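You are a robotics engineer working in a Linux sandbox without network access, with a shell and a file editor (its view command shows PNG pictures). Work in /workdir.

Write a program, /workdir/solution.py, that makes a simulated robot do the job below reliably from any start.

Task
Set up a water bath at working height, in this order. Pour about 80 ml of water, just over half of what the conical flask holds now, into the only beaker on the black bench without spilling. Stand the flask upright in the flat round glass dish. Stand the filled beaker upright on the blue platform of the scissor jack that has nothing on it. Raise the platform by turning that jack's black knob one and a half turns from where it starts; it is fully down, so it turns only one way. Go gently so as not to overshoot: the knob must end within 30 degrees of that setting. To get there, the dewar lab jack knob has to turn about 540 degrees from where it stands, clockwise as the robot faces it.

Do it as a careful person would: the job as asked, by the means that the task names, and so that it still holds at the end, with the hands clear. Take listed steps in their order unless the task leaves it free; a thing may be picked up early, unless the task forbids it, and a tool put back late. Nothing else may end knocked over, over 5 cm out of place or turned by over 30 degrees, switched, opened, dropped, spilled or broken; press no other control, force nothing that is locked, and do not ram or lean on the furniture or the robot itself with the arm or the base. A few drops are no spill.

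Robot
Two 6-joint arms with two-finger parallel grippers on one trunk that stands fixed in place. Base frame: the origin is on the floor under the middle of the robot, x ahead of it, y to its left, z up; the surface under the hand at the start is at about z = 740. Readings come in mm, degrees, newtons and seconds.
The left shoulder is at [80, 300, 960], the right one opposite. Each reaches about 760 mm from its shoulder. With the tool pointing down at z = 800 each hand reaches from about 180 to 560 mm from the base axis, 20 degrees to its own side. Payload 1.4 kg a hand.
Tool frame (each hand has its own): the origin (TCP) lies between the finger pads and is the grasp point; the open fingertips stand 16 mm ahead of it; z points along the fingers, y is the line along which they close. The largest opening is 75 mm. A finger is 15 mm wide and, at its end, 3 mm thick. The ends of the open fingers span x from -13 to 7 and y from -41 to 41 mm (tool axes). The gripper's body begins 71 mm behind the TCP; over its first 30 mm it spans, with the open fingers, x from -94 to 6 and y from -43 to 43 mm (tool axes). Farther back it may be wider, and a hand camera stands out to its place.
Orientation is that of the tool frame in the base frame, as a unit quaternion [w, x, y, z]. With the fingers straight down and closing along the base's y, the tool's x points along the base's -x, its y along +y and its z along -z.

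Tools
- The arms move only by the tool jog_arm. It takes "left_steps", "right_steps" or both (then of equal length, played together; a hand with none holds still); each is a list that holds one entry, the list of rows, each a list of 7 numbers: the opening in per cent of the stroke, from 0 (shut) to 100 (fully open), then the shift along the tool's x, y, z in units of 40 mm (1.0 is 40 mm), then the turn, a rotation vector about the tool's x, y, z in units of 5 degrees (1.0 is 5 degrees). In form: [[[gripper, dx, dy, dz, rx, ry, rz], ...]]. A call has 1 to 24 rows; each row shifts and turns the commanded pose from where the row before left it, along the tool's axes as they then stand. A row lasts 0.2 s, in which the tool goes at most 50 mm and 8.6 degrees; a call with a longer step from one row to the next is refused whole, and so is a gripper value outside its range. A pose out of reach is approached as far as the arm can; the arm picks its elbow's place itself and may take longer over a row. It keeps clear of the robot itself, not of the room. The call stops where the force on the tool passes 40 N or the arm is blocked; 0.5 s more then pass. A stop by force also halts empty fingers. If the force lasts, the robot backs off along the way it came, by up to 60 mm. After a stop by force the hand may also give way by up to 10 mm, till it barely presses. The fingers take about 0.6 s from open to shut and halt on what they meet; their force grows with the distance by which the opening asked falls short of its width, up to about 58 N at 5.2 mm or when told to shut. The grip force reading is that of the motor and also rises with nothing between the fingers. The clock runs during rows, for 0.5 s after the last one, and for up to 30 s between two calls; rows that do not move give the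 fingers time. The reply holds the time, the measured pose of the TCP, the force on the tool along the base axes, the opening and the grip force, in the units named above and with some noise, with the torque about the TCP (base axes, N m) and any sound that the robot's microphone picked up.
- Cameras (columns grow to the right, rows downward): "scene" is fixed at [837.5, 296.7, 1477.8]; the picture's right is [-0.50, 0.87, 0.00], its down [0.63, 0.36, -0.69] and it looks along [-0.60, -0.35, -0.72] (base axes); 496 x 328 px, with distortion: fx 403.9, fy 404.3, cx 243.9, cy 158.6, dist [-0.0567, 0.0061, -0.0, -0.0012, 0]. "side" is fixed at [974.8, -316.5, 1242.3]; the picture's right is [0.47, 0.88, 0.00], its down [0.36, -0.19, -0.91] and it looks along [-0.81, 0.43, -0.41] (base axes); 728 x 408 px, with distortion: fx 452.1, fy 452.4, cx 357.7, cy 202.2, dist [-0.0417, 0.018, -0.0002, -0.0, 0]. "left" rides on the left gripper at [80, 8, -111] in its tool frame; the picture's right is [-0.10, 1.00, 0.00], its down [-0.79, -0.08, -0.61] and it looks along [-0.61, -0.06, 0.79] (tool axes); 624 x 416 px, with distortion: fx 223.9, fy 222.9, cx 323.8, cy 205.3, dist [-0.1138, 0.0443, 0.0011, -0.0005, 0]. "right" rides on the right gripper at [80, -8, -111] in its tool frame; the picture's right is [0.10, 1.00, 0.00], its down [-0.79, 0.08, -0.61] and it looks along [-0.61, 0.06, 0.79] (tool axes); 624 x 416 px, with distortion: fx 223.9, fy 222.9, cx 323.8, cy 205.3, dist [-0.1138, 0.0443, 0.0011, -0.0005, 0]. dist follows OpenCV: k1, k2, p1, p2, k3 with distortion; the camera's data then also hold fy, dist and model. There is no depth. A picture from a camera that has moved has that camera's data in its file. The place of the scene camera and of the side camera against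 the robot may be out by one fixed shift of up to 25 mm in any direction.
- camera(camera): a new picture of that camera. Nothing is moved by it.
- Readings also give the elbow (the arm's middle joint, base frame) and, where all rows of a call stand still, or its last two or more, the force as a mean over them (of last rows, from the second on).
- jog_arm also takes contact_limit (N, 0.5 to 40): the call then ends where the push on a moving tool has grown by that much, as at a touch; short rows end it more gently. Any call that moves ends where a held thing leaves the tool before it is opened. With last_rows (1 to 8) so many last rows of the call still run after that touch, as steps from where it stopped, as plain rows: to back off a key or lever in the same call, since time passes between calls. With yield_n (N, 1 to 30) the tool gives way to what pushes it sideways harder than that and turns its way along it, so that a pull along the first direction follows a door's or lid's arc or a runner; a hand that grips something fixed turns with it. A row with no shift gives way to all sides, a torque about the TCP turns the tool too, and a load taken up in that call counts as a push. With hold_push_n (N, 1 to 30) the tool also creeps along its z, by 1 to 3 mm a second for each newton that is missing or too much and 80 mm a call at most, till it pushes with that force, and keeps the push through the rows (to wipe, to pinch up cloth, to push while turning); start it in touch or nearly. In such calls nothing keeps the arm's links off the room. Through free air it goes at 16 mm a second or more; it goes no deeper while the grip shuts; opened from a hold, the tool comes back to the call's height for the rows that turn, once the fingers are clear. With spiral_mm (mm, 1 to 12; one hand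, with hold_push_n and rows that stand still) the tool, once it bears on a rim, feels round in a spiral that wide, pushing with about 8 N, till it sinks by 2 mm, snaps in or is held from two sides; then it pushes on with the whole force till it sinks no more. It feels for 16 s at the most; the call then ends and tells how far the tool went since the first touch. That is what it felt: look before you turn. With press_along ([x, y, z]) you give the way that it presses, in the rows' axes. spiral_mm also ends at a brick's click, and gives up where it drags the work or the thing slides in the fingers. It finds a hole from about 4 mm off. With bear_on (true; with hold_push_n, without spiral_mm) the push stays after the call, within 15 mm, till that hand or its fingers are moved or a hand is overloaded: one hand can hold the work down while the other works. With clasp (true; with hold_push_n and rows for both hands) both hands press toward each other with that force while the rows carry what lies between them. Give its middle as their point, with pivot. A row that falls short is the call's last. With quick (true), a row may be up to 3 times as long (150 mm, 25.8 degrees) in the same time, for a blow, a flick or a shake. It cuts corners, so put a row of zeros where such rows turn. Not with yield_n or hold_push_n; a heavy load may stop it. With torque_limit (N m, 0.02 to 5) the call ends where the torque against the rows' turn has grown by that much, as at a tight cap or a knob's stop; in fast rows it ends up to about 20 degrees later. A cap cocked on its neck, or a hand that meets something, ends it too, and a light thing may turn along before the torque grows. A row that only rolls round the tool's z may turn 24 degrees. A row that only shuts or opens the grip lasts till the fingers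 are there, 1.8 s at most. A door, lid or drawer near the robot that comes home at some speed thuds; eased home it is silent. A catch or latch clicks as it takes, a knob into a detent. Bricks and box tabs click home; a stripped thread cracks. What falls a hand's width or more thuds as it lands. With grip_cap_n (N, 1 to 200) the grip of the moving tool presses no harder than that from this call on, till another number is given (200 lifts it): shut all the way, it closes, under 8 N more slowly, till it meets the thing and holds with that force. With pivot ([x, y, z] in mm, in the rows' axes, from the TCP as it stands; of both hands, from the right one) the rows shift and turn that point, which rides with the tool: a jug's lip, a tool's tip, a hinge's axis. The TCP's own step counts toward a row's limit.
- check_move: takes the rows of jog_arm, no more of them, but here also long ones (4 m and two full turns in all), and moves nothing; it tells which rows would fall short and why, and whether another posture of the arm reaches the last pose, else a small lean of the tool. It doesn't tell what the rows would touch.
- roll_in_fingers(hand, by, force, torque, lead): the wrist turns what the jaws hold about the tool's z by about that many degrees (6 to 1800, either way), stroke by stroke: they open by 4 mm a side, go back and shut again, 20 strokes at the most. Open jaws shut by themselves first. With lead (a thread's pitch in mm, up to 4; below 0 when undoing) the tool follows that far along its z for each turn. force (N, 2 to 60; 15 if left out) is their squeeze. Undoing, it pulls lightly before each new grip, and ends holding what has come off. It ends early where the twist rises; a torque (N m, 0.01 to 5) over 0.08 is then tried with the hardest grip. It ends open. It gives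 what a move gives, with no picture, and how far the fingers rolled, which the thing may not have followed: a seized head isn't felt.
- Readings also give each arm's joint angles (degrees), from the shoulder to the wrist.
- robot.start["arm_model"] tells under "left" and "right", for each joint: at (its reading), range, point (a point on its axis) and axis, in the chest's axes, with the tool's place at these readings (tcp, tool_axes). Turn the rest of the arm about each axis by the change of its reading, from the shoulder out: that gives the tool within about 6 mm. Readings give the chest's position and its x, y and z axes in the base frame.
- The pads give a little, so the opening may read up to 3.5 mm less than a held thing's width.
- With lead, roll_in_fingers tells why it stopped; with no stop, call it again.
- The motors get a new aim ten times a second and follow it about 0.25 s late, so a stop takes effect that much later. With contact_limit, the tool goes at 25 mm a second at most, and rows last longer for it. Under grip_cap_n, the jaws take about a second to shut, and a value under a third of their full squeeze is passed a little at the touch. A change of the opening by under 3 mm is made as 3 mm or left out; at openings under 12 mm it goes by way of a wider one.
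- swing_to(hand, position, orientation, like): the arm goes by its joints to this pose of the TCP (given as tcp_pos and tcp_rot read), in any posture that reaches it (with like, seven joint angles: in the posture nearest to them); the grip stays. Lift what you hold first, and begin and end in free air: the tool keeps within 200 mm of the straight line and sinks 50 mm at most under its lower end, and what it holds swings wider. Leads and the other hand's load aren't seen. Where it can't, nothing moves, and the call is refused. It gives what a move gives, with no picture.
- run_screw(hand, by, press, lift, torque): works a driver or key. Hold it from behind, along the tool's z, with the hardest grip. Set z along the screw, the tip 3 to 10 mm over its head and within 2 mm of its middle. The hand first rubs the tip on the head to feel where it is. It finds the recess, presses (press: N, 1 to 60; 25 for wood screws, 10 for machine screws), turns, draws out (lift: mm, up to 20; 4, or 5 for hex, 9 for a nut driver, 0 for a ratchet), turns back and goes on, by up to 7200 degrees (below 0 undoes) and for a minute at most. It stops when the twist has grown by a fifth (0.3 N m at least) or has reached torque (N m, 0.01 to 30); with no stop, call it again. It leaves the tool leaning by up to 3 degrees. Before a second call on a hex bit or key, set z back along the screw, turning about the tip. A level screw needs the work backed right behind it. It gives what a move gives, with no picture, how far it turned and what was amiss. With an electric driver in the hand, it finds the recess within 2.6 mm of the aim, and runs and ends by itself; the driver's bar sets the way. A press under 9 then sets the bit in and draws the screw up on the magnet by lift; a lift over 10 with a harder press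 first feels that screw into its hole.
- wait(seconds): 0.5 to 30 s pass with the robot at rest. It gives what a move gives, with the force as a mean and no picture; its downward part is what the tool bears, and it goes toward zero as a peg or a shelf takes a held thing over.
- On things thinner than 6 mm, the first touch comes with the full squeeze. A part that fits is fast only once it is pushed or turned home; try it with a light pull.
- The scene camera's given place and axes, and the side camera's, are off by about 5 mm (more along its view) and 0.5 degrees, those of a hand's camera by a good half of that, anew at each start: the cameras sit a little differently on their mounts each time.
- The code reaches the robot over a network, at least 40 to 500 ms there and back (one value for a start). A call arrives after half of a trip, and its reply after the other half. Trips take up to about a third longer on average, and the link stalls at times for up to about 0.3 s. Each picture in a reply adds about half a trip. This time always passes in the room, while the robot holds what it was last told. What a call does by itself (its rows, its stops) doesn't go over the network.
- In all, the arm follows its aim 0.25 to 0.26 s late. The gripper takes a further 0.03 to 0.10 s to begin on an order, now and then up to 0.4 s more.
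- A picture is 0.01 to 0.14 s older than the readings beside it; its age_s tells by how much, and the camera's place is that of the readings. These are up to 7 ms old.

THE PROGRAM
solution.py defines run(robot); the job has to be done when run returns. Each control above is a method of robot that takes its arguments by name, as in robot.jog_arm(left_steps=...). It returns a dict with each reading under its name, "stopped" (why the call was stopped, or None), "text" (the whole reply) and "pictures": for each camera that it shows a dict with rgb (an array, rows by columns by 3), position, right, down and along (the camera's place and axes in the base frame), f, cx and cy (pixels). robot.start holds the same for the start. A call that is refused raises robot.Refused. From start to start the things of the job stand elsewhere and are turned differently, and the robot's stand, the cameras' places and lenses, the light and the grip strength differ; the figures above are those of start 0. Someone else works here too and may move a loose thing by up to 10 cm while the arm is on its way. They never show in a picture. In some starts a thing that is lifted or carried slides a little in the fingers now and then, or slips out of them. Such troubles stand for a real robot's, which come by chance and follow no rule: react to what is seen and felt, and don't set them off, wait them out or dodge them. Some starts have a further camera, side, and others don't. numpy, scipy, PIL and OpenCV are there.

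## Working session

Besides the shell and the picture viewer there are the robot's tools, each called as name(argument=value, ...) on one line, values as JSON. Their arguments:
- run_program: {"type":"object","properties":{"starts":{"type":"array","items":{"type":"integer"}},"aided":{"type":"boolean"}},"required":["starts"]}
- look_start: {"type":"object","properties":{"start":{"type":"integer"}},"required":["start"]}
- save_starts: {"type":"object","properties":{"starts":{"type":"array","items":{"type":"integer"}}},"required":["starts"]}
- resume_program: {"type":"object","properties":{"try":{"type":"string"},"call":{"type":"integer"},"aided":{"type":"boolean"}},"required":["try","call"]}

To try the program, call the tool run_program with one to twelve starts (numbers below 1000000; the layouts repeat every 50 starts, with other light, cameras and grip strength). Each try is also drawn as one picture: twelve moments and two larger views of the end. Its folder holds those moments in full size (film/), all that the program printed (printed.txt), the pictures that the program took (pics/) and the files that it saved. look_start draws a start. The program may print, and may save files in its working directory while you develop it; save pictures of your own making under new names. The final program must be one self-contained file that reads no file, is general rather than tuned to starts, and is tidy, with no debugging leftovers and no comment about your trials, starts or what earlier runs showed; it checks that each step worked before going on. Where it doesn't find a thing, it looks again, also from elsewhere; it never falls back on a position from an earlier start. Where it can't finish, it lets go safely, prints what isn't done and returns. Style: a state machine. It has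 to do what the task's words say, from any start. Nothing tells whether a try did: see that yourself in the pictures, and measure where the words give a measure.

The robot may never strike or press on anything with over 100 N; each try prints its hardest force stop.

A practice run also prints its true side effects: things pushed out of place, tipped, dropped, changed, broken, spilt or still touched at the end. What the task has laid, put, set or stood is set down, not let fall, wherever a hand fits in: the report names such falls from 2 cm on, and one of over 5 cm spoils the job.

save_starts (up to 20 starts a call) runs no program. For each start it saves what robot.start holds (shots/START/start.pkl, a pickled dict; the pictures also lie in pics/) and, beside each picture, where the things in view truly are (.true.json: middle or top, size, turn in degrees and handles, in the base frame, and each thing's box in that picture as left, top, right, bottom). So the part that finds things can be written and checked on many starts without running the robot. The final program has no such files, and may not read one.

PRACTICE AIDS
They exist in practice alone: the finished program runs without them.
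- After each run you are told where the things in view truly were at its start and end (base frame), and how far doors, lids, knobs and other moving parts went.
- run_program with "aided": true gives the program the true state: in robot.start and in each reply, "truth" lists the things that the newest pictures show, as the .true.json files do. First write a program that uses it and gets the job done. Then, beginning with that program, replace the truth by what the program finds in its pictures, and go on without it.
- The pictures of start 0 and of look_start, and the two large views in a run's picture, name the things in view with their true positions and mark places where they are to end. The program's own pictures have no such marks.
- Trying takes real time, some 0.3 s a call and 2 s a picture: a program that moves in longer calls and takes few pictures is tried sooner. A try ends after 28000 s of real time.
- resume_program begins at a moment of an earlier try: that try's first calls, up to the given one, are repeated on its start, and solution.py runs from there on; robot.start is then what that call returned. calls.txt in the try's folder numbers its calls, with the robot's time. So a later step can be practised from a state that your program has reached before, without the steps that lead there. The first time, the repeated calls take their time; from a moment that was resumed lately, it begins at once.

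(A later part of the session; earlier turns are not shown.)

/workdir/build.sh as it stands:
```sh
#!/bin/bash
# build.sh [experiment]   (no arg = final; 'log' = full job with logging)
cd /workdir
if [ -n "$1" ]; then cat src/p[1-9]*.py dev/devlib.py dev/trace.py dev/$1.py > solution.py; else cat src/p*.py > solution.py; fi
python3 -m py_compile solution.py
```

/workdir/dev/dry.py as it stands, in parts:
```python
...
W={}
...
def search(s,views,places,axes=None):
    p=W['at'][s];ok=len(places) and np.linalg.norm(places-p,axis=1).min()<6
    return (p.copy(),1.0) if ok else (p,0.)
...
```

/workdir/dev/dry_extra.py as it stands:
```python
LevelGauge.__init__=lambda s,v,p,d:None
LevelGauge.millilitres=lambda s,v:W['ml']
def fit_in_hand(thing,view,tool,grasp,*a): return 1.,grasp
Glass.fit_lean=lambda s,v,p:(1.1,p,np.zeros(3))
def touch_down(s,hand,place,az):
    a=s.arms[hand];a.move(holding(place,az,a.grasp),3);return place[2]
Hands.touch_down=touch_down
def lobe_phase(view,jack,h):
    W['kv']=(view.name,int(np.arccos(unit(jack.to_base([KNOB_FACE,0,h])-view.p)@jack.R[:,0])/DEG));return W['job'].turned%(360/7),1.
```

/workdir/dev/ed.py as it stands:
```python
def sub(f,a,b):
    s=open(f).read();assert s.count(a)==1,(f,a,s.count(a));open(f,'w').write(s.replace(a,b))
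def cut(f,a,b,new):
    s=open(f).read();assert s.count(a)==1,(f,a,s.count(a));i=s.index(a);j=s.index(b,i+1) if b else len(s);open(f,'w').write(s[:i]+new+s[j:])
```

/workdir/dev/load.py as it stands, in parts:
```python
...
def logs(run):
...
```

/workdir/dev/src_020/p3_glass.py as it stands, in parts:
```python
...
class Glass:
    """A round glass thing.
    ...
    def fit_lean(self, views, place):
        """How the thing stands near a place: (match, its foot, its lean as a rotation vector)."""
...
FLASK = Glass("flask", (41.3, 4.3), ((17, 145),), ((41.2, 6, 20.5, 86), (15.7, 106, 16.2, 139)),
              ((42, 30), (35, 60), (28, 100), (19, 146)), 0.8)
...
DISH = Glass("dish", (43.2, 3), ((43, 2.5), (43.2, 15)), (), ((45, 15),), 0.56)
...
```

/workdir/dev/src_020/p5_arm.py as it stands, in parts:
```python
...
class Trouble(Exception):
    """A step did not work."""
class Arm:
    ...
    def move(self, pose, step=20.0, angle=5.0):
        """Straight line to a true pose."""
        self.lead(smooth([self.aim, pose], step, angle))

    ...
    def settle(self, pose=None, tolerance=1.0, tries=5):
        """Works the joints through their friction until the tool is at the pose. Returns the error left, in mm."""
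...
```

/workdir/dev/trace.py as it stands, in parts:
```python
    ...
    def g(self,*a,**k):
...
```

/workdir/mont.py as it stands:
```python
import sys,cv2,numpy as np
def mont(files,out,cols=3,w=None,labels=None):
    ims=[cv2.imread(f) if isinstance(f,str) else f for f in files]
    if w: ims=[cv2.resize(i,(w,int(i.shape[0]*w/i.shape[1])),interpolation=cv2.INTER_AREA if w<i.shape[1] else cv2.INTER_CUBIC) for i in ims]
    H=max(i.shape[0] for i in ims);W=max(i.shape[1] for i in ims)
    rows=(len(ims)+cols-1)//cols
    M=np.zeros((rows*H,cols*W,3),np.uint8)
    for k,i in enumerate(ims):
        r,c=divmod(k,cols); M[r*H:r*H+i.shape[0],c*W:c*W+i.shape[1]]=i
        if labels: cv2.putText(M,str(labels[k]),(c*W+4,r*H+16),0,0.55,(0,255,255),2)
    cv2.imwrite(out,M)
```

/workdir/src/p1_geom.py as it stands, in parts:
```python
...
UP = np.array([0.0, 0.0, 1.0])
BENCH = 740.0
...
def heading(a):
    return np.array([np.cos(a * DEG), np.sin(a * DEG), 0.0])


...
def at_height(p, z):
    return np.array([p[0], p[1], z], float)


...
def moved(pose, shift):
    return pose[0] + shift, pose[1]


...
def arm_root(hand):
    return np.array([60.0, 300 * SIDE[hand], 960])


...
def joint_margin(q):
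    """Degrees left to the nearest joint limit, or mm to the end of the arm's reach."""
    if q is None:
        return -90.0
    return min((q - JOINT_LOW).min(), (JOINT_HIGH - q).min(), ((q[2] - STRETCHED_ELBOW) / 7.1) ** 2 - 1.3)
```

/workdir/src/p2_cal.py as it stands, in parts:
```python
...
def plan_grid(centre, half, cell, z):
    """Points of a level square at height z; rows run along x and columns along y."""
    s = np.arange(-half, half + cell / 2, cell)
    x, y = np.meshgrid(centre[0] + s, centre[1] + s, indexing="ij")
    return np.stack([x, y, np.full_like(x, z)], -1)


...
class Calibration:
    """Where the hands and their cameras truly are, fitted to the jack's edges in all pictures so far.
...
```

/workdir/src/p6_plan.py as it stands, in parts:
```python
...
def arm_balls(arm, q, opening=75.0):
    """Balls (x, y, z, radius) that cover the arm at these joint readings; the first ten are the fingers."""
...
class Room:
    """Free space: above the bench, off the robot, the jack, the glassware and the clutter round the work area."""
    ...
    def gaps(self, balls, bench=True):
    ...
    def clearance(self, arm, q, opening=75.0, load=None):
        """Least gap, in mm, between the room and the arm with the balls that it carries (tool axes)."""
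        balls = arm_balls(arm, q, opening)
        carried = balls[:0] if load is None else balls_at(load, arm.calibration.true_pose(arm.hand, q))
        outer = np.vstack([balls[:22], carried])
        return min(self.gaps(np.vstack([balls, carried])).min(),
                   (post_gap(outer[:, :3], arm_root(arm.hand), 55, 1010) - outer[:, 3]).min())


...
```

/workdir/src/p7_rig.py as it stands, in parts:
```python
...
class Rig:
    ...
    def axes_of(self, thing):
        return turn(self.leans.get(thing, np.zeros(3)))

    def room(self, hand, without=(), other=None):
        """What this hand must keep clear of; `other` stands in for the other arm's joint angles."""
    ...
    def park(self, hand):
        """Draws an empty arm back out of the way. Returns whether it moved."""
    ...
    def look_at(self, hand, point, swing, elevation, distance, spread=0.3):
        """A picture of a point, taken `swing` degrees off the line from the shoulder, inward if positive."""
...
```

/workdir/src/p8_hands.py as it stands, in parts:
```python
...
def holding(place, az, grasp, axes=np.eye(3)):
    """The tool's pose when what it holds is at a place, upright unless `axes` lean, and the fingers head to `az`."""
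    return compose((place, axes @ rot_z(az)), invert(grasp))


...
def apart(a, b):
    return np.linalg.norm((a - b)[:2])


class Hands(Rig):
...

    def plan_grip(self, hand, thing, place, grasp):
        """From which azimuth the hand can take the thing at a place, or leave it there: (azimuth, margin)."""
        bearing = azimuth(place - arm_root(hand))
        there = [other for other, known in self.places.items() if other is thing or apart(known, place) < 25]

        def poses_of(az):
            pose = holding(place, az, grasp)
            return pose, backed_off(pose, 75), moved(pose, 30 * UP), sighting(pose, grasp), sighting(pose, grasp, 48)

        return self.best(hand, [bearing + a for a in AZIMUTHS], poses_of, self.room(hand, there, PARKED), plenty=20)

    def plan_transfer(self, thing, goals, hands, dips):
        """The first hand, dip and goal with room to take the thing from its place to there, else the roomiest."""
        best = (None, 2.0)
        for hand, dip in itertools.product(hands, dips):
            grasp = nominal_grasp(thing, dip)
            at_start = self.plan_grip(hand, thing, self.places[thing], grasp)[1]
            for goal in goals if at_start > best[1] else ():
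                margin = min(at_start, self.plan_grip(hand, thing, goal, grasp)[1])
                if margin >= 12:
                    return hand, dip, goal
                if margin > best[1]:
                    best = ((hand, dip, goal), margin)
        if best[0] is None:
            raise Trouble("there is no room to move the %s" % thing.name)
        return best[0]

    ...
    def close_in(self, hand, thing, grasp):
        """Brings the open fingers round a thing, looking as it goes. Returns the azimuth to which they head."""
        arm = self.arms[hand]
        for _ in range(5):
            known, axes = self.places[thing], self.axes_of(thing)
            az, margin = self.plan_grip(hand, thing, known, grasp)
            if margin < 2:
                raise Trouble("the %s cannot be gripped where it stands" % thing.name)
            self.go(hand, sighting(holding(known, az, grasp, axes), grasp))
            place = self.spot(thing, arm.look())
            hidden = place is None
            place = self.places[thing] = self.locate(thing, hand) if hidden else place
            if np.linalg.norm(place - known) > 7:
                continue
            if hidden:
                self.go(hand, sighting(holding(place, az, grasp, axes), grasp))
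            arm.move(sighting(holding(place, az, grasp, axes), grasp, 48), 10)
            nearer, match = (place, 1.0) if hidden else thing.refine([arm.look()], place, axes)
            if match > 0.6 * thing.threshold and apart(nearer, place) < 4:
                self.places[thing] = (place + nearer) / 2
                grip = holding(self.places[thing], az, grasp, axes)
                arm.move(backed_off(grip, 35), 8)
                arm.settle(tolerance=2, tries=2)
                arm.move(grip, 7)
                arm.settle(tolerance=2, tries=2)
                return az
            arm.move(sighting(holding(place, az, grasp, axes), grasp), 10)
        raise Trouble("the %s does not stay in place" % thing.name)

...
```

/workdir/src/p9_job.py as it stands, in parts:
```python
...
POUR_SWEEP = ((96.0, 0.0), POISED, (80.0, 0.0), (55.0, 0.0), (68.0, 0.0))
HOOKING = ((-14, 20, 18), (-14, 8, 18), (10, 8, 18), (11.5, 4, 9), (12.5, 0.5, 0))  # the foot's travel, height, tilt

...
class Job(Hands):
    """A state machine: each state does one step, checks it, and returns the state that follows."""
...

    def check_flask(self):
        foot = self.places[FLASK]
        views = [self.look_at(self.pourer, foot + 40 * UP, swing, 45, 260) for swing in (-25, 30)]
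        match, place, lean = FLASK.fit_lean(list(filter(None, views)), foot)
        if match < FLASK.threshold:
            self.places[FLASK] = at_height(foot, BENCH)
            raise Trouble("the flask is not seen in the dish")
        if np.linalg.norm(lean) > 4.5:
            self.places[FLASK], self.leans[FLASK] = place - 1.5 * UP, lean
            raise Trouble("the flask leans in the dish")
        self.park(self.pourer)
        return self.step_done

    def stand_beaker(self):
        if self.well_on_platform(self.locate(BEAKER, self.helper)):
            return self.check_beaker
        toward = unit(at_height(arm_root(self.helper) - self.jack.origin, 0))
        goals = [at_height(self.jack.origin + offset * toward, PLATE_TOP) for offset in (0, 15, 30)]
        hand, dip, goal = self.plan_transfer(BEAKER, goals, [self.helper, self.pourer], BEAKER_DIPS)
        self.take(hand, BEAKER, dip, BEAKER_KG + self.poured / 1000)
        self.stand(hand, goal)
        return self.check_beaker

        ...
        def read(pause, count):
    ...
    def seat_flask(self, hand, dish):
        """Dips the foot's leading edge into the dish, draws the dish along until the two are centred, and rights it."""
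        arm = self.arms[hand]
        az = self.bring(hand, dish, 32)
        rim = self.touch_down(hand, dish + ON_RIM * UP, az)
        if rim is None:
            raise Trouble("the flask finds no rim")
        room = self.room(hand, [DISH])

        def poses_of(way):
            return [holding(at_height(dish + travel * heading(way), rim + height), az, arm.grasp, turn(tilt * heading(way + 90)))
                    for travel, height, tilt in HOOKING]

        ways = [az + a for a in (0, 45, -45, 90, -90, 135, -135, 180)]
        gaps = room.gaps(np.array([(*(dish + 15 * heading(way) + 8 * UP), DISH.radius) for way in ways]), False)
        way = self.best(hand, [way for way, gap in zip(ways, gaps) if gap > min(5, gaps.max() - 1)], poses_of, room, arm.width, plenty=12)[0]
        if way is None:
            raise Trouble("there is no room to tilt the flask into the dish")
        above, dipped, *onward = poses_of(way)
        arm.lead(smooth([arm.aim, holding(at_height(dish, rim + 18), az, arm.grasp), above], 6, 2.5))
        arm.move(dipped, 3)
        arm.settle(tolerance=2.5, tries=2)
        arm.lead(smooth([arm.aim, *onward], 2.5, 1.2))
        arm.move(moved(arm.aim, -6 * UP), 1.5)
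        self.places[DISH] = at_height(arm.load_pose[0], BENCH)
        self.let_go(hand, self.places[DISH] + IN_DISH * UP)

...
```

```bash
cd /workdir && ls runs | tail -8; cat runs/023_start27/printed.txt; cat runs/023_start31/printed.txt; cat dev/q.py dev/load.py dev/devlib.py dev/trace.py
```

```text
021_start4
021_start6
022_start27
022_start4
022_start6
023_start2
023_start27
023_start31
(0, 0) t 90.7 flask-dish [-0.  1. 77.] tilt 0 dish moved [ 7. -3.]
(0, 7) t 164.2 flask-dish [-4. -3. 76.] tilt 11 dish moved [3. 1.]
the flask leans in the dish
Trouble('the right arm was stopped on its way')
(0, 0) t 93.7 flask-dish [-1.  3. 77.] tilt 4 dish moved [10. -1.]
(0, 7) t 163.3 flask-dish [-4. -2. 76.] tilt 13 dish moved [6. 4.]
the flask leans in the dish
Trouble('the right arm has no free way')
exec(open('/workdir/dev/load.py').read())
def show(D,t0=0,t1=1e9,hand=None,names=('conical flask','lab beaker','petri dish')):
    for r in D['q']:
        if t0<=r['t']<=t1 and (hand is None or r['hand']==hand):
            o=[(t['name'][:3],t['centre'],t['tilt']) for t in r['truth'] or [] if t['name'] in names]
            print('%.1f'%r['t'],r['hand'][0],'/'.join(r['tag'].split('/')[-2:]),'n',r['n'],'p',r['pose'][0].round(1),'w',r['width'],'F',r['force'],r['stopped'] or '',*o)
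if __name__=='__main__':
    D=logs(sys.argv[1] if '_' in sys.argv[1] else int(sys.argv[1]));show(D,float(sys.argv[2]),float(sys.argv[3]),sys.argv[4] if len(sys.argv)>4 else None)
import sys,pickle,json,glob,os,time
sys.path.insert(0,'/workdir')
from mont import mont
for f in sorted(glob.glob('/workdir/src/p*.py')): exec(compile(open(f).read(),f,'exec'))
np.set_printoptions(precision=2,suppress=True,linewidth=170)
def start_truth(s):
    T={}
    for f in glob.glob(f'/workdir/shots/{s%50}/pics/*.true.json'):
        for t in json.load(open(f))['things']: T.setdefault(t['name'],t)
    return T
def bgr(v,g=.7): return (255*(v.rgb[:,:,::-1]/255.)**g).astype(np.uint8)
def logs(run):
    if isinstance(run,int): run=os.path.basename(glob.glob(f'/workdir/runs/{run:03d}_*')[0])
    D=pickle.load(open(f'/workdir/runs/{run}/log.pkl','rb'))
    L=D if isinstance(D,list) else D['views']
    for l in L:
        v=View.__new__(View);v.__dict__.update(l['v']);l['v']=v
        if v.rgb.ndim<3: v.rgb=cv2.imdecode(v.rgb,1);v.free=np.unpackbits(v.free).reshape(v.rgb.shape[:2])>0
    if isinstance(D,list): return L
    D['jack']=Jack(*D['jack']);D['start']=int(run.split('start')[1]);return D
def tru(s,jack):
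    T=start_truth(s);J=T['dewar lab jack top'];tj=Jack(J['top'][0],J['top'][1],J['yaw']+90)
    return {k:at_height(jack.to_base(tj.to_own(np.array(T[n]['centre'])+(2*heading(T[n]['yaw']) if k=='beaker' else 0))),BENCH) for k,n in (('flask','conical flask'),('beaker','lab beaker'),('dish','petri dish'))}
def rect(v,o,ex,ey,xr,yr,sc,g=.7):
    X,Y=np.meshgrid(np.arange(*xr,1/sc),np.arange(yr[1],yr[0],-1/sc));uv=v.project(o+X[...,None]*ex+Y[...,None]*ey).astype(np.float32)
    im=cv2.remap(bgr(v,g),uv[...,0],uv[...,1],cv2.INTER_CUBIC)
    for x in range(int(np.ceil(xr[0]/10))*10,int(xr[1]),10): cv2.line(im,(int((x-xr[0])*sc),0),(int((x-xr[0])*sc),12),(0,255,0));cv2.putText(im,str(x),(int((x-xr[0])*sc)-8,24),0,.35,(0,255,0))
    for y in range(int(np.ceil(yr[0]/10))*10,int(yr[1]),10): cv2.line(im,(0,int((yr[1]-y)*sc)),(12,int((yr[1]-y)*sc)),(0,255,0));cv2.putText(im,str(y),(14,int((yr[1]-y)*sc)+4),0,.35,(0,255,0))
    return im
GL={'flask':FLASK,'beaker':BEAKER,'dish':DISH}
def tru_at(D,l):
    T=start_truth(D['start']);J=T['dewar lab jack top'];tj=Jack(J['top'][0],J['top'][1],J['yaw']+90);o=tru(D['start'],D['jack'])
    for r in D['q']:
        if r['t']>l['t']: break
        for t in r['truth'] or []:
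            for k,n in (('flask','conical flask'),('beaker','lab beaker'),('dish','petri dish')):
                if t['name']==n: o[k]=D['jack'].to_base(tj.to_own(np.array(t['centre'])+(2*heading(t['yaw']) if k=='beaker' else 0)))-UP*{'flask':72.4,'beaker':47.4,'dish':7}[k]
    return o
def draw(v,g,p,axes=np.eye(3),im=None,col=(0,255,0),sc=1):
    im=cv2.resize(bgr(v),None,fx=sc,fy=sc,interpolation=cv2.INTER_CUBIC) if im is None else im
    P,_=g.outline(((v.p-p)@axes)[None])
    for u in v.project(P[0]@axes.T+p): cv2.circle(im,tuple(((u+.5)*sc).astype(int).tolist()),1 if sc>1 else 0,col,-1)
    return im


import pickle,time
LOG=[];LAST=[{}];QLOG=[];LAST=[{}];TAG=['']
np.set_printoptions(precision=2,suppress=True,linewidth=170)
_look=Arm.glance
def look(self,*a,**k):
    v=_look(self,*a,**k);c=copy.copy(v);c.layers={};c.free=np.packbits(c.free);c.rgb=cv2.imencode('.png',c.rgb)[1];LOG.append(dict(tag=TAG[0],v=c,truth=LAST[0].get('truth'),t=LAST[0]['time_s'],pose=self.pose,width=self.width,grasp=self.grasp if self.thing else None,thing=self.thing and self.thing.name));return v
Arm.glance=look
_look2=Arm.look
def look2(self,*a,**k):
    v=_look2(self,*a,**k);l=LOG[-1];l['v'].p,l['v'].R,l['v'].slack=v.p,v.R,v.slack;l['pose']=self.pose;j=self.calibration.jack;l['jack']=j and (*j.origin[:2],j.yaw);return v
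Arm.look=look2
_send=Arm._send
def send(self,commands,**k):
    r=_send(self,commands,**k)
    QLOG.append(dict(tag=TAG[0],hand=self.hand,cmd=inverse(self.hand,self.command),q=self.q,target=self.target,dir=self.direction,sag=self.sag,n=len(commands),force=self.force,t=self.reply['time_s'],width=self.width,truth=self.reply.get('truth'),pose=self.pose,stopped=r,grasp=self.grasp if self.thing else None,mass=self.mass,aim=self.aim,gf=self.reply.get(self.hand+'_gripper_force')));return r
Arm._send=send
def dump(rig):
    out=[]
    for l in LOG:
        out.append({**l,'v':l['v'].__dict__})
    j=rig.jack
    pickle.dump(dict(views=out,q=QLOG,jack=(*j.origin[:2],j.yaw),errors=rig.calibration.errors),open('log.pkl','wb'))
NAMES=(('flask','conical flask'),('beaker','lab beaker'),('dish','petri dish'))
def truth(r,name): return next((t for t in r.get('truth',[]) if t['name']==name),None)
def true_jack(robot):
    J=truth(robot.start,'dewar lab jack top');return Jack(J['top'][0],J['top'][1],J['yaw']+90)
def true_places(rig,r):
    tj=true_jack(rig.robot);o={}
    for k,n in NAMES:
        t=truth(r,n)
        if t: o[k]=at_height(rig.jack.to_base(tj.to_own(np.array(t['centre'])+(2*heading(t['yaw']) if k=='beaker' else 0))),BENCH)
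    return o
def tell(rig,tag,h='right'):
    a=rig.arms[h];r=a.reply;o=[]
    for t in r.get('truth',[]):
        if t['name'] in('conical flask','lab beaker','petri dish'): o.append((t['name'][:7],t['centre'],t['tilt']))
        if t['name']=='dewar lab jack knob': o.append(('knob',t['now']))
    print(tag,'t',r['time_s'],'err',a.pose[0]-a.aim[0],'dq',a.q-a.target,'w',a.width,'F',a.force,o)
class Spy:
    def __init__(s,r): s.r=r;s.start=r.start;s.Refused=r.Refused
    def __getattr__(s,n):
        f=getattr(s.r,n)
        def g(**k):
            r=f(**k);LAST[0]={**LAST[0],**r};return r
        return g
import traceback,functools
TRACE=[];JOB=[None]
def tr(*a): TRACE.append('  '*TAG[0].count('/')+'%.0f '%LAST[0].get('time_s',0)+' '.join(map(str,a)))
def tv(name,key):
    for r in [LAST[0]]+QLOG[::-1][:30]:
        for t in r.get('truth') or []:
            if t['name']==name: return t.get(key)
def traced(cls,name,show=True):
    f=getattr(cls,name)
    @functools.wraps(f)
    def g(self,*a,**k):
        old=TAG[0];TAG[0]=(old+'/' if old else '')+name
        try:
            r=f(self,*a,**k)
            if show: tr(name,[getattr(x,'name',x) for x in a if isinstance(x,(str,Glass,int))],'->',getattr(r,'__name__',r if not isinstance(r,View) else ''),note(self,name))
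            return r
        except Exception as e:
            tr(name,'!!',repr(e));raise
        finally: TAG[0]=old
    setattr(cls,name,g)
def note(job,name):
    if name=='read_knob': return 'KNOB sum %.1f truth %s'%(job.turned,tv('dewar lab jack knob','now'))
    if name=='survey': return {k.name:v.round(1).tolist() for k,v in job.places.items()}
    if name=='let_go': return [(n[:7],tv(n,'centre'),tv(n,'tilt')) for k,n in NAMES]
    if name in('take','check_grip'): return [(a.width,round(dip_of(a.grasp),1)) for a in job.arms.values() if a.thing]
    return ''
for n in 'prepare survey locate spot arrange pour fill put_flask_back stand_flask check_flask stand_beaker turn_knob take stand let_go read_knob plan_strokes check_grip recover free_hand withdraw seat_flask aim_at_dish touch_down lower check_beaker'.split(): traced(Job,n)
for n in 'find_jack plan_pour plan_watch carry stroke close_in tip_to'.split(): traced(Job,n,False)
_ml=LevelGauge.millilitres
def millilitres(s,v):
    r=_ml(s,v);a=JOB[0].arms[JOB[0].pourer];tr('ML %.1f floor %.2f tilt %.1f true %s'%(r,s.floor,np.arccos(a.load_pose[1][2,2])/DEG,tv('conical flask','tilt')));return r
LevelGauge.millilitres=millilitres
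_fit=fit_in_hand
def fit_in_hand(thing,view,tool,grasp,*a):
    m,g=_fit(thing,view,tool,grasp,*a);tr('FIT',thing.name,'foot shift',((g[0]-grasp[0])@grasp[1]).round(1),'ddip %.1f m %.2f'%(dip_of(g)-dip_of(grasp),m),'true tilt',tv(dict(NAMES)[thing.name],'tilt'));return m,g
_lp=lobe_phase
def lobe_phase(*a):
    r=_lp(*a);tr('lobes %.0f m %.2f'%r);return r
_fl=Glass.fit_lean
def fl(s,*a):
    r=_fl(s,*a);tr('LEAN m %.2f'%r[0],r[1],r[2],'true',tv('conical flask','tilt'));return r
Glass.fit_lean=fl
def finish(job):
    dump(job);open('trace.txt','w').write('\n'.join(TRACE)+'\n')
```

```bash
cd /workdir && python3 dev/q.py 023_start27 197 240 | cut -c1-220 | head -40; python3 dev/q.py 023_start31 197 240 | cut -c1-220 | head -40
```

```text
198.5 r check_flask n 18 p [ 221.7 -237.4  915.1] w 74.8 F [ 1.5 -1.9  2.5]  ('con', [231.0, -195.0, 823.0], 11) ('lab', [621.0, 216.0, 787.0], 0) ('pet', [235.0, -192.0, 747.0], 0)
199.4 r check_flask n 2 p [ 221.6 -237.5  915. ] w 74.8 F [ 0.64 -1.3   1.7 ]  ('con', [231.0, -195.0, 823.0], 11) ('lab', [621.0, 216.0, 787.0], 0) ('pet', [235.0, -192.0, 747.0], 0)
203.8 r check_flask n 17 p [ 213.2 -181.3  927.7] w 74.8 F [0.3 2.1 2.9]  ('con', [231.0, -195.0, 823.0], 11) ('lab', [621.0, 216.0, 787.0], 0) ('pet', [235.0, -192.0, 747.0], 0)
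204.7 r check_flask n 2 p [ 212.9 -182.3  926.4] w 74.8 F [-0.45  1.49  1.92]  ('con', [231.0, -195.0, 823.0], 11) ('lab', [621.0, 216.0, 787.0], 0) ('pet', [235.0, -192.0, 747.0], 0)
206.3 r take n 1 p [ 212.9 -182.3  926.5] w 74.8 F [-0.48  1.02  1.66]  ('con', [231.0, -195.0, 823.0], 11) ('lab', [621.0, 216.0, 787.0], 0) ('pet', [235.0, -192.0, 747.0], 0)
207.5 r take/close_in n 3 p [ 176.5 -202.9  919.4] w 74.8 F [ 1.9 -1.7  0.4]  ('con', [231.0, -195.0, 823.0], 11) ('lab', [621.0, 216.0, 787.0], 0) ('pet', [235.0, -192.0, 747.0], 0)
208.4 r take/close_in n 2 p [ 176.5 -202.7  919.5] w 74.8 F [ 1.91 -0.29  1.82]  ('con', [231.0, -195.0, 823.0], 11) ('lab', [621.0, 216.0, 787.0], 0) ('pet', [235.0, -192.0, 747.0], 0)
211.2 r close_in/locate n 9 p [ 228.6 -189.4  929.7] w 74.8 F [-2.4 -1.2 -0.5]  ('con', [231.0, -195.0, 823.0], 11) ('lab', [621.0, 216.0, 787.0], 0) ('pet', [235.0, -192.0, 747.0], 0)
212.1 r close_in/locate n 2 p [ 228.9 -189.8  929.8] w 74.8 F [-3.28 -0.87 -1.31]  ('con', [231.0, -195.0, 823.0], 11) ('lab', [621.0, 216.0, 787.0], 0) ('pet', [235.0, -192.0, 747.0], 0)
214.8 r take/close_in n 9 p [ 176.5 -203.7  924.1] w 74.8 F [-1.6  2.5  3.1] out of reach ('con', [231.0, -195.0, 823.0], 11) ('lab', [621.0, 216.0, 787.0], 0) ('pet', [235.0, -192.0, 747.0], 0)
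199.5 r check_flask n 8 p [211.4 -85.6 925.7] w 74.5 F [ 0.5 -0.8  0.1]  ('con', [230.0, -90.0, 823.0], 13) ('lab', [590.0, 184.0, 787.0], 0) ('pet', [232.0, -86.0, 747.0], 0)
200.6 r check_flask n 2 p [211.4 -85.6 926. ] w 74.5 F [-1.26 -3.34 -1.77]  ('con', [230.0, -90.0, 823.0], 13) ('lab', [590.0, 184.0, 787.0], 0) ('pet', [232.0, -86.0, 747.0], 0)
202.5 r take n 1 p [211.4 -85.8 926. ] w 74.5 F [-1.09 -2.82 -1.36]  ('con', [230.0, -90.0, 823.0], 13) ('lab', [590.0, 184.0, 787.0], 0) ('pet', [232.0, -86.0, 747.0], 0)
```

```bash
cd /workdir && cat dev/ed.py && python3 - <<'E'
exec(open('dev/ed.py').read())
sub('src/p9_job.py','HOOKING = ((-14, 20, 18), (-14, 8, 18), (10, 8, 18), (11.5, 4, 9), (12.5, 0.5, 0))','HOOKING = ((-15, 25, 25), (-15, 9, 25), (10, 9, 25), (10, 4, 12), (10, 0.5, 0))')
sub('src/p9_job.py','''        arm.move(dipped, 3)
        arm.settle(tolerance=2.5, tries=2)
''','''        arm.move(dipped, 3)
''')
sub('src/p9_job.py','arm.move(moved(arm.aim, -6 * UP), 1.5)','arm.move(moved(arm.aim, -4 * UP), 1.5)')
E
cat dev/dry.py
```

```text
def sub(f,a,b):
    s=open(f).read();assert s.count(a)==1,(f,a,s.count(a));open(f,'w').write(s.replace(a,b))
def cut(f,a,b,new):
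    s=open(f).read();assert s.count(a)==1,(f,a,s.count(a));i=s.index(a);j=s.index(b,i+1) if b else len(s);open(f,'w').write(s[:i]+new+s[j:])
"""Offline dry run of the state machine: ideal arms, ideal perception."""
exec(open('/workdir/dev/load.py').read())
import traceback
class FakeRobot:
    class Refused(Exception): pass
    def __init__(s):
        s.start={}
        for h in SIDE:
            s.start.update({h+'_tcp_rot':[0,0,1,0],h+'_tcp_pos':[395,300*SIDE[h],886],h+'_joint angles':[0,26.7,0,93,60.3,90,0],h+'_grip_width':75,h+'_contact_force':[0,0,0]})
    def wait(s,seconds): W['t']+=seconds
W={}
class FakeView:
    def __init__(s,arm):
        p,R=arm.pose;s.name=arm.hand;s.p=p+R@CAMERA_PLACE[arm.hand];s.R=R@CAMERA_AXES[arm.hand]
def audit(arm,q):
    job=W['job'];posts=[(p,r-(3 if t is BEAKER else 0),p[2]+top) for t,p in W['at'].items() if t is not arm.thing and t not in W['skip'] for r,top in t.posts]
    o=job.arms[OTHER[arm.hand]]
    b=arm_balls(arm,q,arm.width)
    room=Room(job.jack,posts);gi=10+room.gaps(b[10:]).argmin();g=room.gaps(b[10:]).min();ga=Room(job.jack,other_arm=arm_balls(o,o.q,o.width)).arm_gaps(b).min()+15
    for k,v in(('body',g),('arms',ga),('joint',joint_margin(q))):
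        if v<W['min'].get(k,(99,))[0]: W['min'][k]=(round(v),sys._getframe(3).f_code.co_name+'<'+sys._getframe(4).f_code.co_name+'<'+W['state']+(' b%d %s'%(gi,job.jack.to_own(b[gi,:3]).round()) if k=='body' else ''))
def follow(s,path,**o):
    for q in path:
        if len(path)>1: audit(s,q)
        s.target=q
    s.q=s.target;s.reading=s.command=forward(s.hand,s.q);W['t']+=.2*len(path)+.9
    if s.thing is FLASK:
        t=np.arccos(min(1,s.load_pose[1][2,2]))/DEG;W['ml']=max(W['ml'],W['fill']-np.interp(t,(76,79,82,85,88,91,97),(197,166,134,103,74,47,10)))
Arm.follow_joints=follow
def send(s,c,**o):
    W['t']+=.2*len(c)+.9;s.q=s.target;s.reading=forward(s.hand,s.q);s.width=s.opening*.75
    if s.opening==0:
        near=[t for t,p in W['at'].items() if np.linalg.norm((p-s.pose[0])[:2])<10 and t in GRIP_WIDTH]
        s.width=GRIP_WIDTH[s.thing or near[0]] if s.thing or near else 15
Arm._send=send
def look(s,spread=0): W['t']+=1.9;W['looks']+=1;return FakeView(s)
Arm.look=Arm.glance=look
def find_jack(s): s.calibration.jack=W['jack']
Rig.find_jack=find_jack
def search(s,views,places,axes=None):
    p=W['at'][s];ok=len(places) and np.linalg.norm(places-p,axis=1).min()<6
    return (p.copy(),1.0) if ok else (p,0.)
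Glass.search=search
Glass.refine=lambda s,v,p,a=None:(W['at'][s].copy(),1.)
_let=Job.let_go
def let_go(s,hand,*a):
    t=s.arms[hand].thing;W['at'][t]=a[0];W['n_'+t.name]=W.get('n_'+t.name,0)+1;return _let(s,hand,*a)
Job.let_go=let_go
exec(open('/workdir/dev/dry_extra.py').read())
def layout(s):
    T=start_truth(s);J=T['dewar lab jack top'];j=Jack(J['top'][0],J['top'][1],J['yaw']+90);return j,tru(s,j)
def dry(s,jitter=0,seed=0):
    j,P=layout(s);rng=np.random.default_rng(seed*100+s)
    W.clear();W.update(jack=j,at={GL[k]:p for k,p in P.items()},t=0,looks=0,ml=0,fill=145,min={},skip=(),state='',note=[])
    job=W['job']=Job(FakeRobot())
    if jitter:
        job.calibration.jack=j;job.places=dict(W['at']);t=list(GL.values())[rng.integers(3)]
        c=job.free_places(t,W['at'][t],100,5);d=np.linalg.norm(c-W['at'][t],axis=1)
        room=Room(j,[(p,o.radius,800) for o,p in W['at'].items() if o is not t]);g=room.gaps(np.c_[c+6*UP,0*d],False)
        c=c[(d>50)&(d<100)&(g>t.radius+jitter)&(j.to_own(c)[:,0]>BENCH_EDGE+t.radius-20)]
        if len(c): W['at'][t]=c[rng.integers(len(c))];W['note'].append((t.name,j.to_own(W['at'][t])[:2].round().tolist()))
        job.places={}
    for h in SIDE: job.calibration.errors[h][:6]=rng.normal(0,1,6)*Calibration.SPREAD[:6]*(seed>0)
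    state=job.prepare;t0=time.time();seq=[]
    try:
        while state and len(seq)<35: W['state']=state.__name__;seq.append(W['state']);state=state()
        r='ok' if state is None else 'LOOP'
    except Trouble as e: r='FAIL %s: %s @%s'%(W['state'],e,'/'.join(f.name for f in traceback.extract_tb(e.__traceback__)[2:]))
    return '%d %s t=%.0f cpu=%.0f looks=%d ml=%.0f moves=%s %s %s'%(s,r,W['t'],time.time()-t0,W['looks'],W['ml'],W.get('n_beaker',0),W['min'],W['note']+[W.get('kv')])
if __name__=='__main__':
    from multiprocessing import Pool
    S=eval(sys.argv[1]);jit=int(sys.argv[2]) if len(sys.argv)>2 else 0;seed=int(sys.argv[3]) if len(sys.argv)>3 else 0
    with Pool(2) as p:
        R=p.starmap(dry,[(s,jit,seed) for s in S],1)
    import re
    for r in R:
        if len(S)<6 or ' ok ' not in r or min(map(int,re.findall(r"\((-?\d+), '",r)))<0: print(r)
    print('ok',sum(' ok ' in r for r in R),'of',len(R),'moved',[r.split()[0] for r in R if 'moves=1' not in r],'knob views',sorted(int(a) for r in R for a in re.findall(r"t', (\d+)\)\]",r)),'cpu max',max(int(re.search('cpu=(\\d+)',r)[1]) for r in R),'t max',max(int(re.search(' t=(\\d+)',r)[1]) for r in R))
```

```bash
cd /workdir && cat > dev/tmp.py <<'E'
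exec(open('/workdir/dev/load.py').read())
for run,t0 in (('023_start27',206),('023_start31',199)):
    D=logs(run);cal=Calibration(D['jack']);cal.errors=D['errors']
    class A: hand='right';calibration=cal
    for r in D['q']:
        if r['t']>t0:
            b=arm_balls(A,r['q']);room=Room(D['jack']);g=room.gaps(b)
            print('%.1f'%r['t'],'q',r['q'],'cmd',r['cmd'].round(1),'jm %.1f'%joint_margin(r['q']),'gap %.0f b%d'%(g.min(),g.argmin()),'clr %.0f'%room.clearance(A,r['q']),r['stopped'])
E
python3 dev/tmp.py; grep -n "out of reach" runs/023_start27/*.txt | head; tail -5 runs/023_start27/calls.txt | cut -c1-600; sed -n 60,166p src/p1_geom.py
```

```text
206.3 q [ 36.7 -22.7 133.3  56.1  99.5  39.7] cmd [ 36.5 -22.1 133.8  55.3  99.4  39.2] jm 31.9 gap 73 b5 clr 47 None
207.5 q [ 48.8 -51.7 149.7  54.2 109.4  43.5] cmd [ 49.2 -51.1 150.   53.2 109.9  44.1] jm 25.3 gap 52 b5 clr 6 None
208.4 q [ 48.8 -51.8 149.7  54.2 109.3  43.5] cmd [ 49.2 -51.1 150.   53.2 109.9  44.1] jm 25.3 gap 52 b5 clr 6 None
211.2 q [ 31.7 -14.1 126.8  58.2  90.4   5.2] cmd [ 31.7 -12.9 125.5  58.   90.2   5.2] jm 29.8 gap 75 b0 clr 25 None
212.1 q [ 31.6 -14.1 126.8  58.2  90.4   5.2] cmd [ 31.7 -12.9 125.5  58.   90.2   5.2] jm 29.8 gap 75 b0 clr 25 None
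214.8 q [ 48.8 -51.9 148.9  55.1 109.6  43.3] cmd [ 48.8 -51.8 148.8  55.1 109.6  43.3] jm 26.1 gap 55 b5 clr 5 out of reach
199.5 q [ 55.4  -7.1 122.1  48.7  96.1  28.8] cmd [ 55.6  -7.3 122.2  48.9  96.4  29. ] jm 39.3 gap 64 b0 clr 64 None
200.6 q [ 55.4  -7.  122.   48.8  96.2  28.7] cmd [ 55.6  -7.3 122.2  48.9  96.4  29. ] jm 39.2 gap 64 b0 clr 64 None
202.5 q [ 55.4  -7.  121.9  48.8  96.2  28.8] cmd [ 55.6  -7.3 122.2  48.9  96.4  29. ] jm 39.2 gap 65 b0 clr 65 None
124 208.5 s camera
125 211.2 s jog_arm
126 212.1 s jog_arm
127 212.2 s camera
128 214.8 s jog_arm
    return np.array([p[0], p[1], z], float)


def tool_axes(az, dip, roll=0.0):
    """Tool whose fingers head to `az`, `dip` degrees below level, with the camera beneath at roll 0."""
    return rot_z(az) @ rot_y(90 + dip) @ rot_z(roll)


def compose(a, b):
    return a[0] + a[1] @ b[0], a[1] @ b[1]


def invert(a):
    return -a[1].T @ a[0], a[1].T


def moved(pose, shift):
    return pose[0] + shift, pose[1]


def balls_at(balls, pose):
    return np.c_[balls[:, :3] @ pose[1].T + pose[0], balls[:, 3]]


def between(a, b, step, angle):
    """Poses from a (left out) to b on a straight line, at most `step` mm and `angle` degrees apart."""
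    w = turn_of(a[1].T @ b[1])
    n = int(max(1, np.ceil(np.linalg.norm(b[0] - a[0]) / step), np.ceil(np.linalg.norm(w) / angle)))
    return [(a[0] + (b[0] - a[0]) * k / n, a[1] @ turn(w * k / n)) for k in range(1, n + 1)]


def smooth(stations, step, angle):
    """Poses along a chain of straight lines, evenly paced but easing in and out."""
    lengths = [max(np.linalg.norm(b[0] - a[0]) / step, np.linalg.norm(turn_of(a[1].T @ b[1])) / angle, 1e-6)
               for a, b in zip(stations, stations[1:])]
    gone = np.r_[0, np.cumsum(lengths)]
    n = int(np.ceil(gone[-1])) + 3
    pace = np.cumsum(np.minimum(np.minimum(np.arange(1, n + 1), np.arange(n, 0, -1)), 4))
    poses = []
    for t in np.interp(pace / pace[-1] * gone[-1], gone, np.arange(len(gone))):
        i = min(int(t), len(lengths) - 1)
        (p, R), (p1, R1) = stations[i:i + 2]
        poses.append((p + (p1 - p) * (t - i), R @ turn(turn_of(R.T @ R1) * (t - i))))
    return poses


# ---------------------------------------------------------------- the arms' kinematics

SIDE = {"left": 1, "right": -1}
JOINT_LOW = np.array([-148.0, -88, 2, -88, 2, -118])
JOINT_HIGH = np.array([173.0, 118, 175, 88, 178, 118])
UPPER_ARM, FOREARM, WRIST_LINK = 264.0, np.array([-60.0, 0, 245]), 74.0
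STRETCHED_ELBOW = np.arctan2(-FOREARM[0], FOREARM[2]) / DEG
WRIST_TO_TCP = np.array([44.0, 0, 166.3])
CAMERA_PLACE = {h: np.array([80.0, 8 * s, -111]) for h, s in SIDE.items()}
CAMERA_AXES = {h: unit([[-0.098 * s, 0.995, 0], [-0.787, -0.077 * s, -0.612], [-0.609, -0.06 * s, 0.791]]).T
               for h, s in SIDE.items()}


def arm_root(hand):
    return np.array([60.0, 300 * SIDE[hand], 960])


def chain(hand, q):
    """Shoulder, elbow, the two wrist points and the TCP, and the tool's axes."""
    m = -SIDE[hand]
    R = rot_z(m * q[0])
    points = [arm_root(hand) + 20 * R[:, 0]]
    for angle, link in zip(q[1:4], (UPPER_ARM * UP, FOREARM, WRIST_LINK * UP)):
        R = R @ rot_y(angle)
        points.append(points[-1] + R @ link)
    R = R @ rot_x(m * (q[4] - 90)) @ rot_z(m * q[5])
    return np.array(points + [points[-1] + R @ WRIST_TO_TCP]), R


def forward(hand, q):
    points, R = chain(hand, q)
    return points[-1], R


def inverse(hand, pose):
    """Joint angles (elbow up) for a pose, whatever their limits; the stretched arm just beyond its reach, then None."""
    p, R = pose
    m = -SIDE[hand]
    w = p - R @ WRIST_TO_TCP - arm_root(hand)
    base = azimuth(w)
    M = rot_z(-base) @ R
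    yaw, pitch = -np.arcsin(np.clip(M[1, 2], -1, 1)), np.arctan2(M[0, 2], M[2, 2])
    roll = azimuth(((rot_y(pitch / DEG) @ rot_x(yaw / DEG)).T @ M)[:, 0])
    r = np.hypot(w[0], w[1]) - 20 - WRIST_LINK * np.sin(pitch)
    z = w[2] - WRIST_LINK * np.cos(pitch)
    fore = np.linalg.norm(FOREARM)
    cosine = (r * r + z * z - UPPER_ARM ** 2 - fore ** 2) / (2 * UPPER_ARM * fore)
    if not -1 < cosine < 1.12:
        return None
    bend = np.arccos(min(cosine, 0.99))
    shoulder = np.arctan2(r, z) - np.arctan2(fore * np.sin(bend), UPPER_ARM + fore * cosine)
    elbow = bend + STRETCHED_ELBOW * DEG
    return np.array([m * base, shoulder / DEG, elbow / DEG, wrap((pitch - shoulder - elbow) / DEG),
                     90 + m * yaw / DEG, m * roll])


def joint_margin(q):
    """Degrees left to the nearest joint limit, or mm to the end of the arm's reach."""
    if q is None:
        return -90.0
    return min((q - JOINT_LOW).min(), (JOINT_HIGH - q).min(), ((q[2] - STRETCHED_ELBOW) / 7.1) ** 2 - 1.3)
```

```bash
cd /workdir && python3 - <<'E'
exec(open('dev/ed.py').read())
sub('src/p6_plan.py','arm_root(arm.hand), 55, 1010)','arm_root(arm.hand), 62, 1010)')
f='src/p8_hands.py'
sub(f,'def plan_grip(self, hand, thing, place, grasp):','def plan_grip(self, hand, thing, place, grasp, axes=np.eye(3)):')
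sub(f,'''            pose = holding(place, az, grasp)
            return pose, backed''','''            pose = holding(place, az, grasp, axes)
            return pose, backed''')
sub(f,'self.plan_grip(hand, thing, self.places[thing], grasp)[1]','self.plan_grip(hand, thing, self.places[thing], grasp, self.axes_of(thing))[1]')
sub(f,'self.plan_grip(hand, thing, known, grasp)','self.plan_grip(hand, thing, known, grasp, axes)')
f='src/p9_job.py'
cut(f,'    def check_flask(self):','    def stand_beaker(self):','''    def check_flask(self):
        foot = self.places[FLASK]
        views = list(filter(None, [self.look_at(self.pourer, foot + 40 * UP, swing, 45, 260) for swing in (-25, 30)]))
        match, place, lean = FLASK.fit_lean(views, foot)
        if match < FLASK.threshold:
            self.places[FLASK] = at_height(foot, BENCH)
            raise Trouble("the flask is not seen in the dish")
        dish, match = DISH.search(views, plan_grid(place, 60, 3.0, BENCH).reshape(-1, 3))
        beside = match > DISH.threshold and apart(dish, place) > 14
        if beside or np.linalg.norm(lean) > 5.5:
            self.places[FLASK], self.leans[FLASK] = place - 1.5 * UP, lean
            self.places[DISH] = dish if beside else self.places[DISH]
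            raise Trouble("the flask does not sit in the dish")
        self.park(self.pourer)
        return self.step_done

''')
E
cat dev/dry_extra.py
```

```text
LevelGauge.__init__=lambda s,v,p,d:None
LevelGauge.millilitres=lambda s,v:W['ml']
def fit_in_hand(thing,view,tool,grasp,*a): return 1.,grasp
Glass.fit_lean=lambda s,v,p:(1.1,p,np.zeros(3))
def touch_down(s,hand,place,az):
    a=s.arms[hand];a.move(holding(place,az,a.grasp),3);return place[2]
Hands.touch_down=touch_down
def lobe_phase(view,jack,h):
    W['kv']=(view.name,int(np.arccos(unit(jack.to_base([KNOB_FACE,0,h])-view.p)@jack.R[:,0])/DEG));return W['job'].turned%(360/7),1.
```

```bash
cd /workdir && cat >> dev/dry_extra.py <<'E'
if os.environ.get('LEAN'):
    def fit_lean(s,v,p):
        W['nl']=W.get('nl',0)+1
        return 1.1,p+1.5*UP,(12*heading(np.random.uniform(0,360)) if W['nl']<3 else np.zeros(3))
    Glass.fit_lean=fit_lean
    _cf=Job.check_flask
    def check_flask(s):
        try: return _cf(s)
        except Trouble: return s.recover
    Job.check_flask=check_flask
E
(time OMP_NUM_THREADS=1 LEAN=1 python3 dev/dry.py 'range(50)' 0 0) 2>&1 | cut -c1-260 | tail -20; ./build.sh e8
```

```text
35 FAIL stand_flask: the fingers missed the flask @take t=339 cpu=2 looks=48 ml=78 moves=1 {'joint': (11, 'pour<dry<pour'), 'body': (9, 'move<close_in<arrange b10 [-87. 281. 856.]'), 'arms': (52, 'tip_to<fill<pour')} [None]
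36 FAIL stand_flask: the fingers missed the flask @take t=292 cpu=1 looks=43 ml=78 moves=0 {'joint': (21, 'move<let_go<put_flask_back'), 'body': (23, 'move<close_in<pour b17 [-123. -251.  802.]'), 'arms': (35, 'tip_to<fill<pour')} [None]
37 FAIL stand_flask: the fingers missed the flask @take t=303 cpu=2 looks=43 ml=78 moves=0 {'joint': (15, 'pour<dry<pour'), 'body': (30, 'move<close_in<stand_flask b10 [-183. -183.  950.]'), 'arms': (26, 'tip_to<fill<pour')} [None]
38 FAIL stand_flask: the fingers missed the flask @take t=342 cpu=2 looks=48 ml=78 moves=1 {'joint': (23, 'pour<dry<pour'), 'body': (9, 'move<close_in<arrange b10 [-148.  276.  856.]'), 'arms': (35, 'tip_to<fill<pour')} [None]
39 FAIL stand_flask: the fingers missed the flask @take t=294 cpu=1 looks=43 ml=78 moves=0 {'joint': (13, 'pour<dry<pour'), 'body': (23, 'move<close_in<pour b17 [ -87. -180.  802.]'), 'arms': (29, 'move<pour<pour')} [None]
40 FAIL stand_flask: the fingers missed the flask @take t=292 cpu=1 looks=43 ml=78 moves=0 {'joint': (23, 'pour<dry<pour'), 'body': (23, 'move<close_in<pour b17 [ -84. -273.  802.]'), 'arms': (31, 'tip_to<fill<pour')} [None]
41 FAIL stand_flask: the fingers missed the flask @take t=338 cpu=2 looks=48 ml=78 moves=1 {'joint': (23, 'pour<dry<pour'), 'body': (9, 'move<close_in<arrange b10 [-173.  271.  856.]'), 'arms': (35, 'tip_to<fill<pour')} [None]
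42 FAIL stand_flask: the fingers missed the flask @take t=333 cpu=2 looks=48 ml=78 moves=1 {'joint': (13, 'pour<dry<pour'), 'body': (9, 'move<close_in<arrange b10 [-211.  216.  856.]'), 'arms': (44, 'move<pour<pour')} [None]
43 FAIL stand_flask: the fingers missed the flask @take t=334 cpu=2 looks=48 ml=78 moves=1 {'joint': (23, 'pour<dry<pour'), 'body': (9, 'move<close_in<arrange b11 [-132.  305.  856.]'), 'arms': (35, 'tip_to<fill<pour')} [None]
44 FAIL stand_flask: the fingers missed the flask @take t=296 cpu=1 looks=43 ml=78 moves=0 {'joint': (12, 'pour<dry<pour'), 'body': (31, 'move<close_in<stand_flask b10 [-166. -233.  951.]'), 'arms': (35, 'tip_to<pour<pour')} [None]
45 FAIL stand_flask: the fingers missed the flask @take t=297 cpu=1 looks=43 ml=78 moves=0 {'joint': (24, 'stand_flask<dry<stand_flask'), 'body': (31, 'move<close_in<stand_flask b10 [-190. -200.  951.]'), 'arms': (27, 'tip_to<fill<pour')} [None]
46 FAIL stand_flask: the fingers missed the flask @take t=335 cpu=2 looks=48 ml=78 moves=1 {'joint': (11, 'pour<dry<pour'), 'body': (9, 'move<close_in<arrange b10 [-142.  292.  856.]'), 'arms': (45, 'tip_to<fill<pour')} [None]
47 FAIL stand_flask: the fingers missed the flask @take t=298 cpu=1 looks=43 ml=78 moves=0 {'joint': (11, 'pour<dry<pour'), 'body': (31, 'move<close_in<stand_flask b10 [  13. -227.  937.]'), 'arms': (53, 'tip_to<pour<pour')} [None]
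48 FAIL stand_flask: the fingers missed the flask @take t=335 cpu=1 looks=48 ml=78 moves=1 {'joint': (24, 'stand_flask<dry<stand_flask'), 'body': (9, 'move<close_in<arrange b11 [-189.  340.  856.]'), 'arms': (37, 'tip_to<fill<pour')} [None]
49 FAIL stand_flask: the fingers missed the flask @take t=336 cpu=2 looks=48 ml=78 moves=1 {'joint': (8, 'pour<dry<pour'), 'body': (9, 'move<close_in<arrange b11 [-117.  274.  856.]'), 'arms': (62, 'carry<pour<pour')} [None]
ok 0 of 50 moved ['1', '2', '4', '9', '10', '11', '12', '14', '16', '17', '18', '21', '22', '24', '25', '29', '30', '34', '36', '37', '39', '40', '44', '45', '47'] knob views [] cpu max 3 t max 349

real	0m43.360s
user	1m23.778s
sys	0m0.563s
```

```bash
cd /workdir && sed -i 's/np.linalg.norm((p-s.pose\[0\])\[:2\])<10/np.linalg.norm((p-s.pose[0])[:2])<32/' dev/dry.py && (time OMP_NUM_THREADS=1 LEAN=1 python3 dev/dry.py 'range(50)' 0 0) 2>&1 | cut -c1-260 | tail -20
```

```text
ok 50 of 50 moved ['0', '3', '5', '6', '7', '8', '13', '15', '19', '20', '23', '26', '27', '28', '31', '32', '33', '35', '38', '41', '42', '43', '46', '48', '49'] knob views [28, 28, 28, 28, 28, 28, 28, 28, 28, 28, 28, 28, 28, 28, 28, 28, 28, 28, 28, 28, 28, 2

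real	1m32.896s
user	2m56.118s
sys	0m0.517s
```

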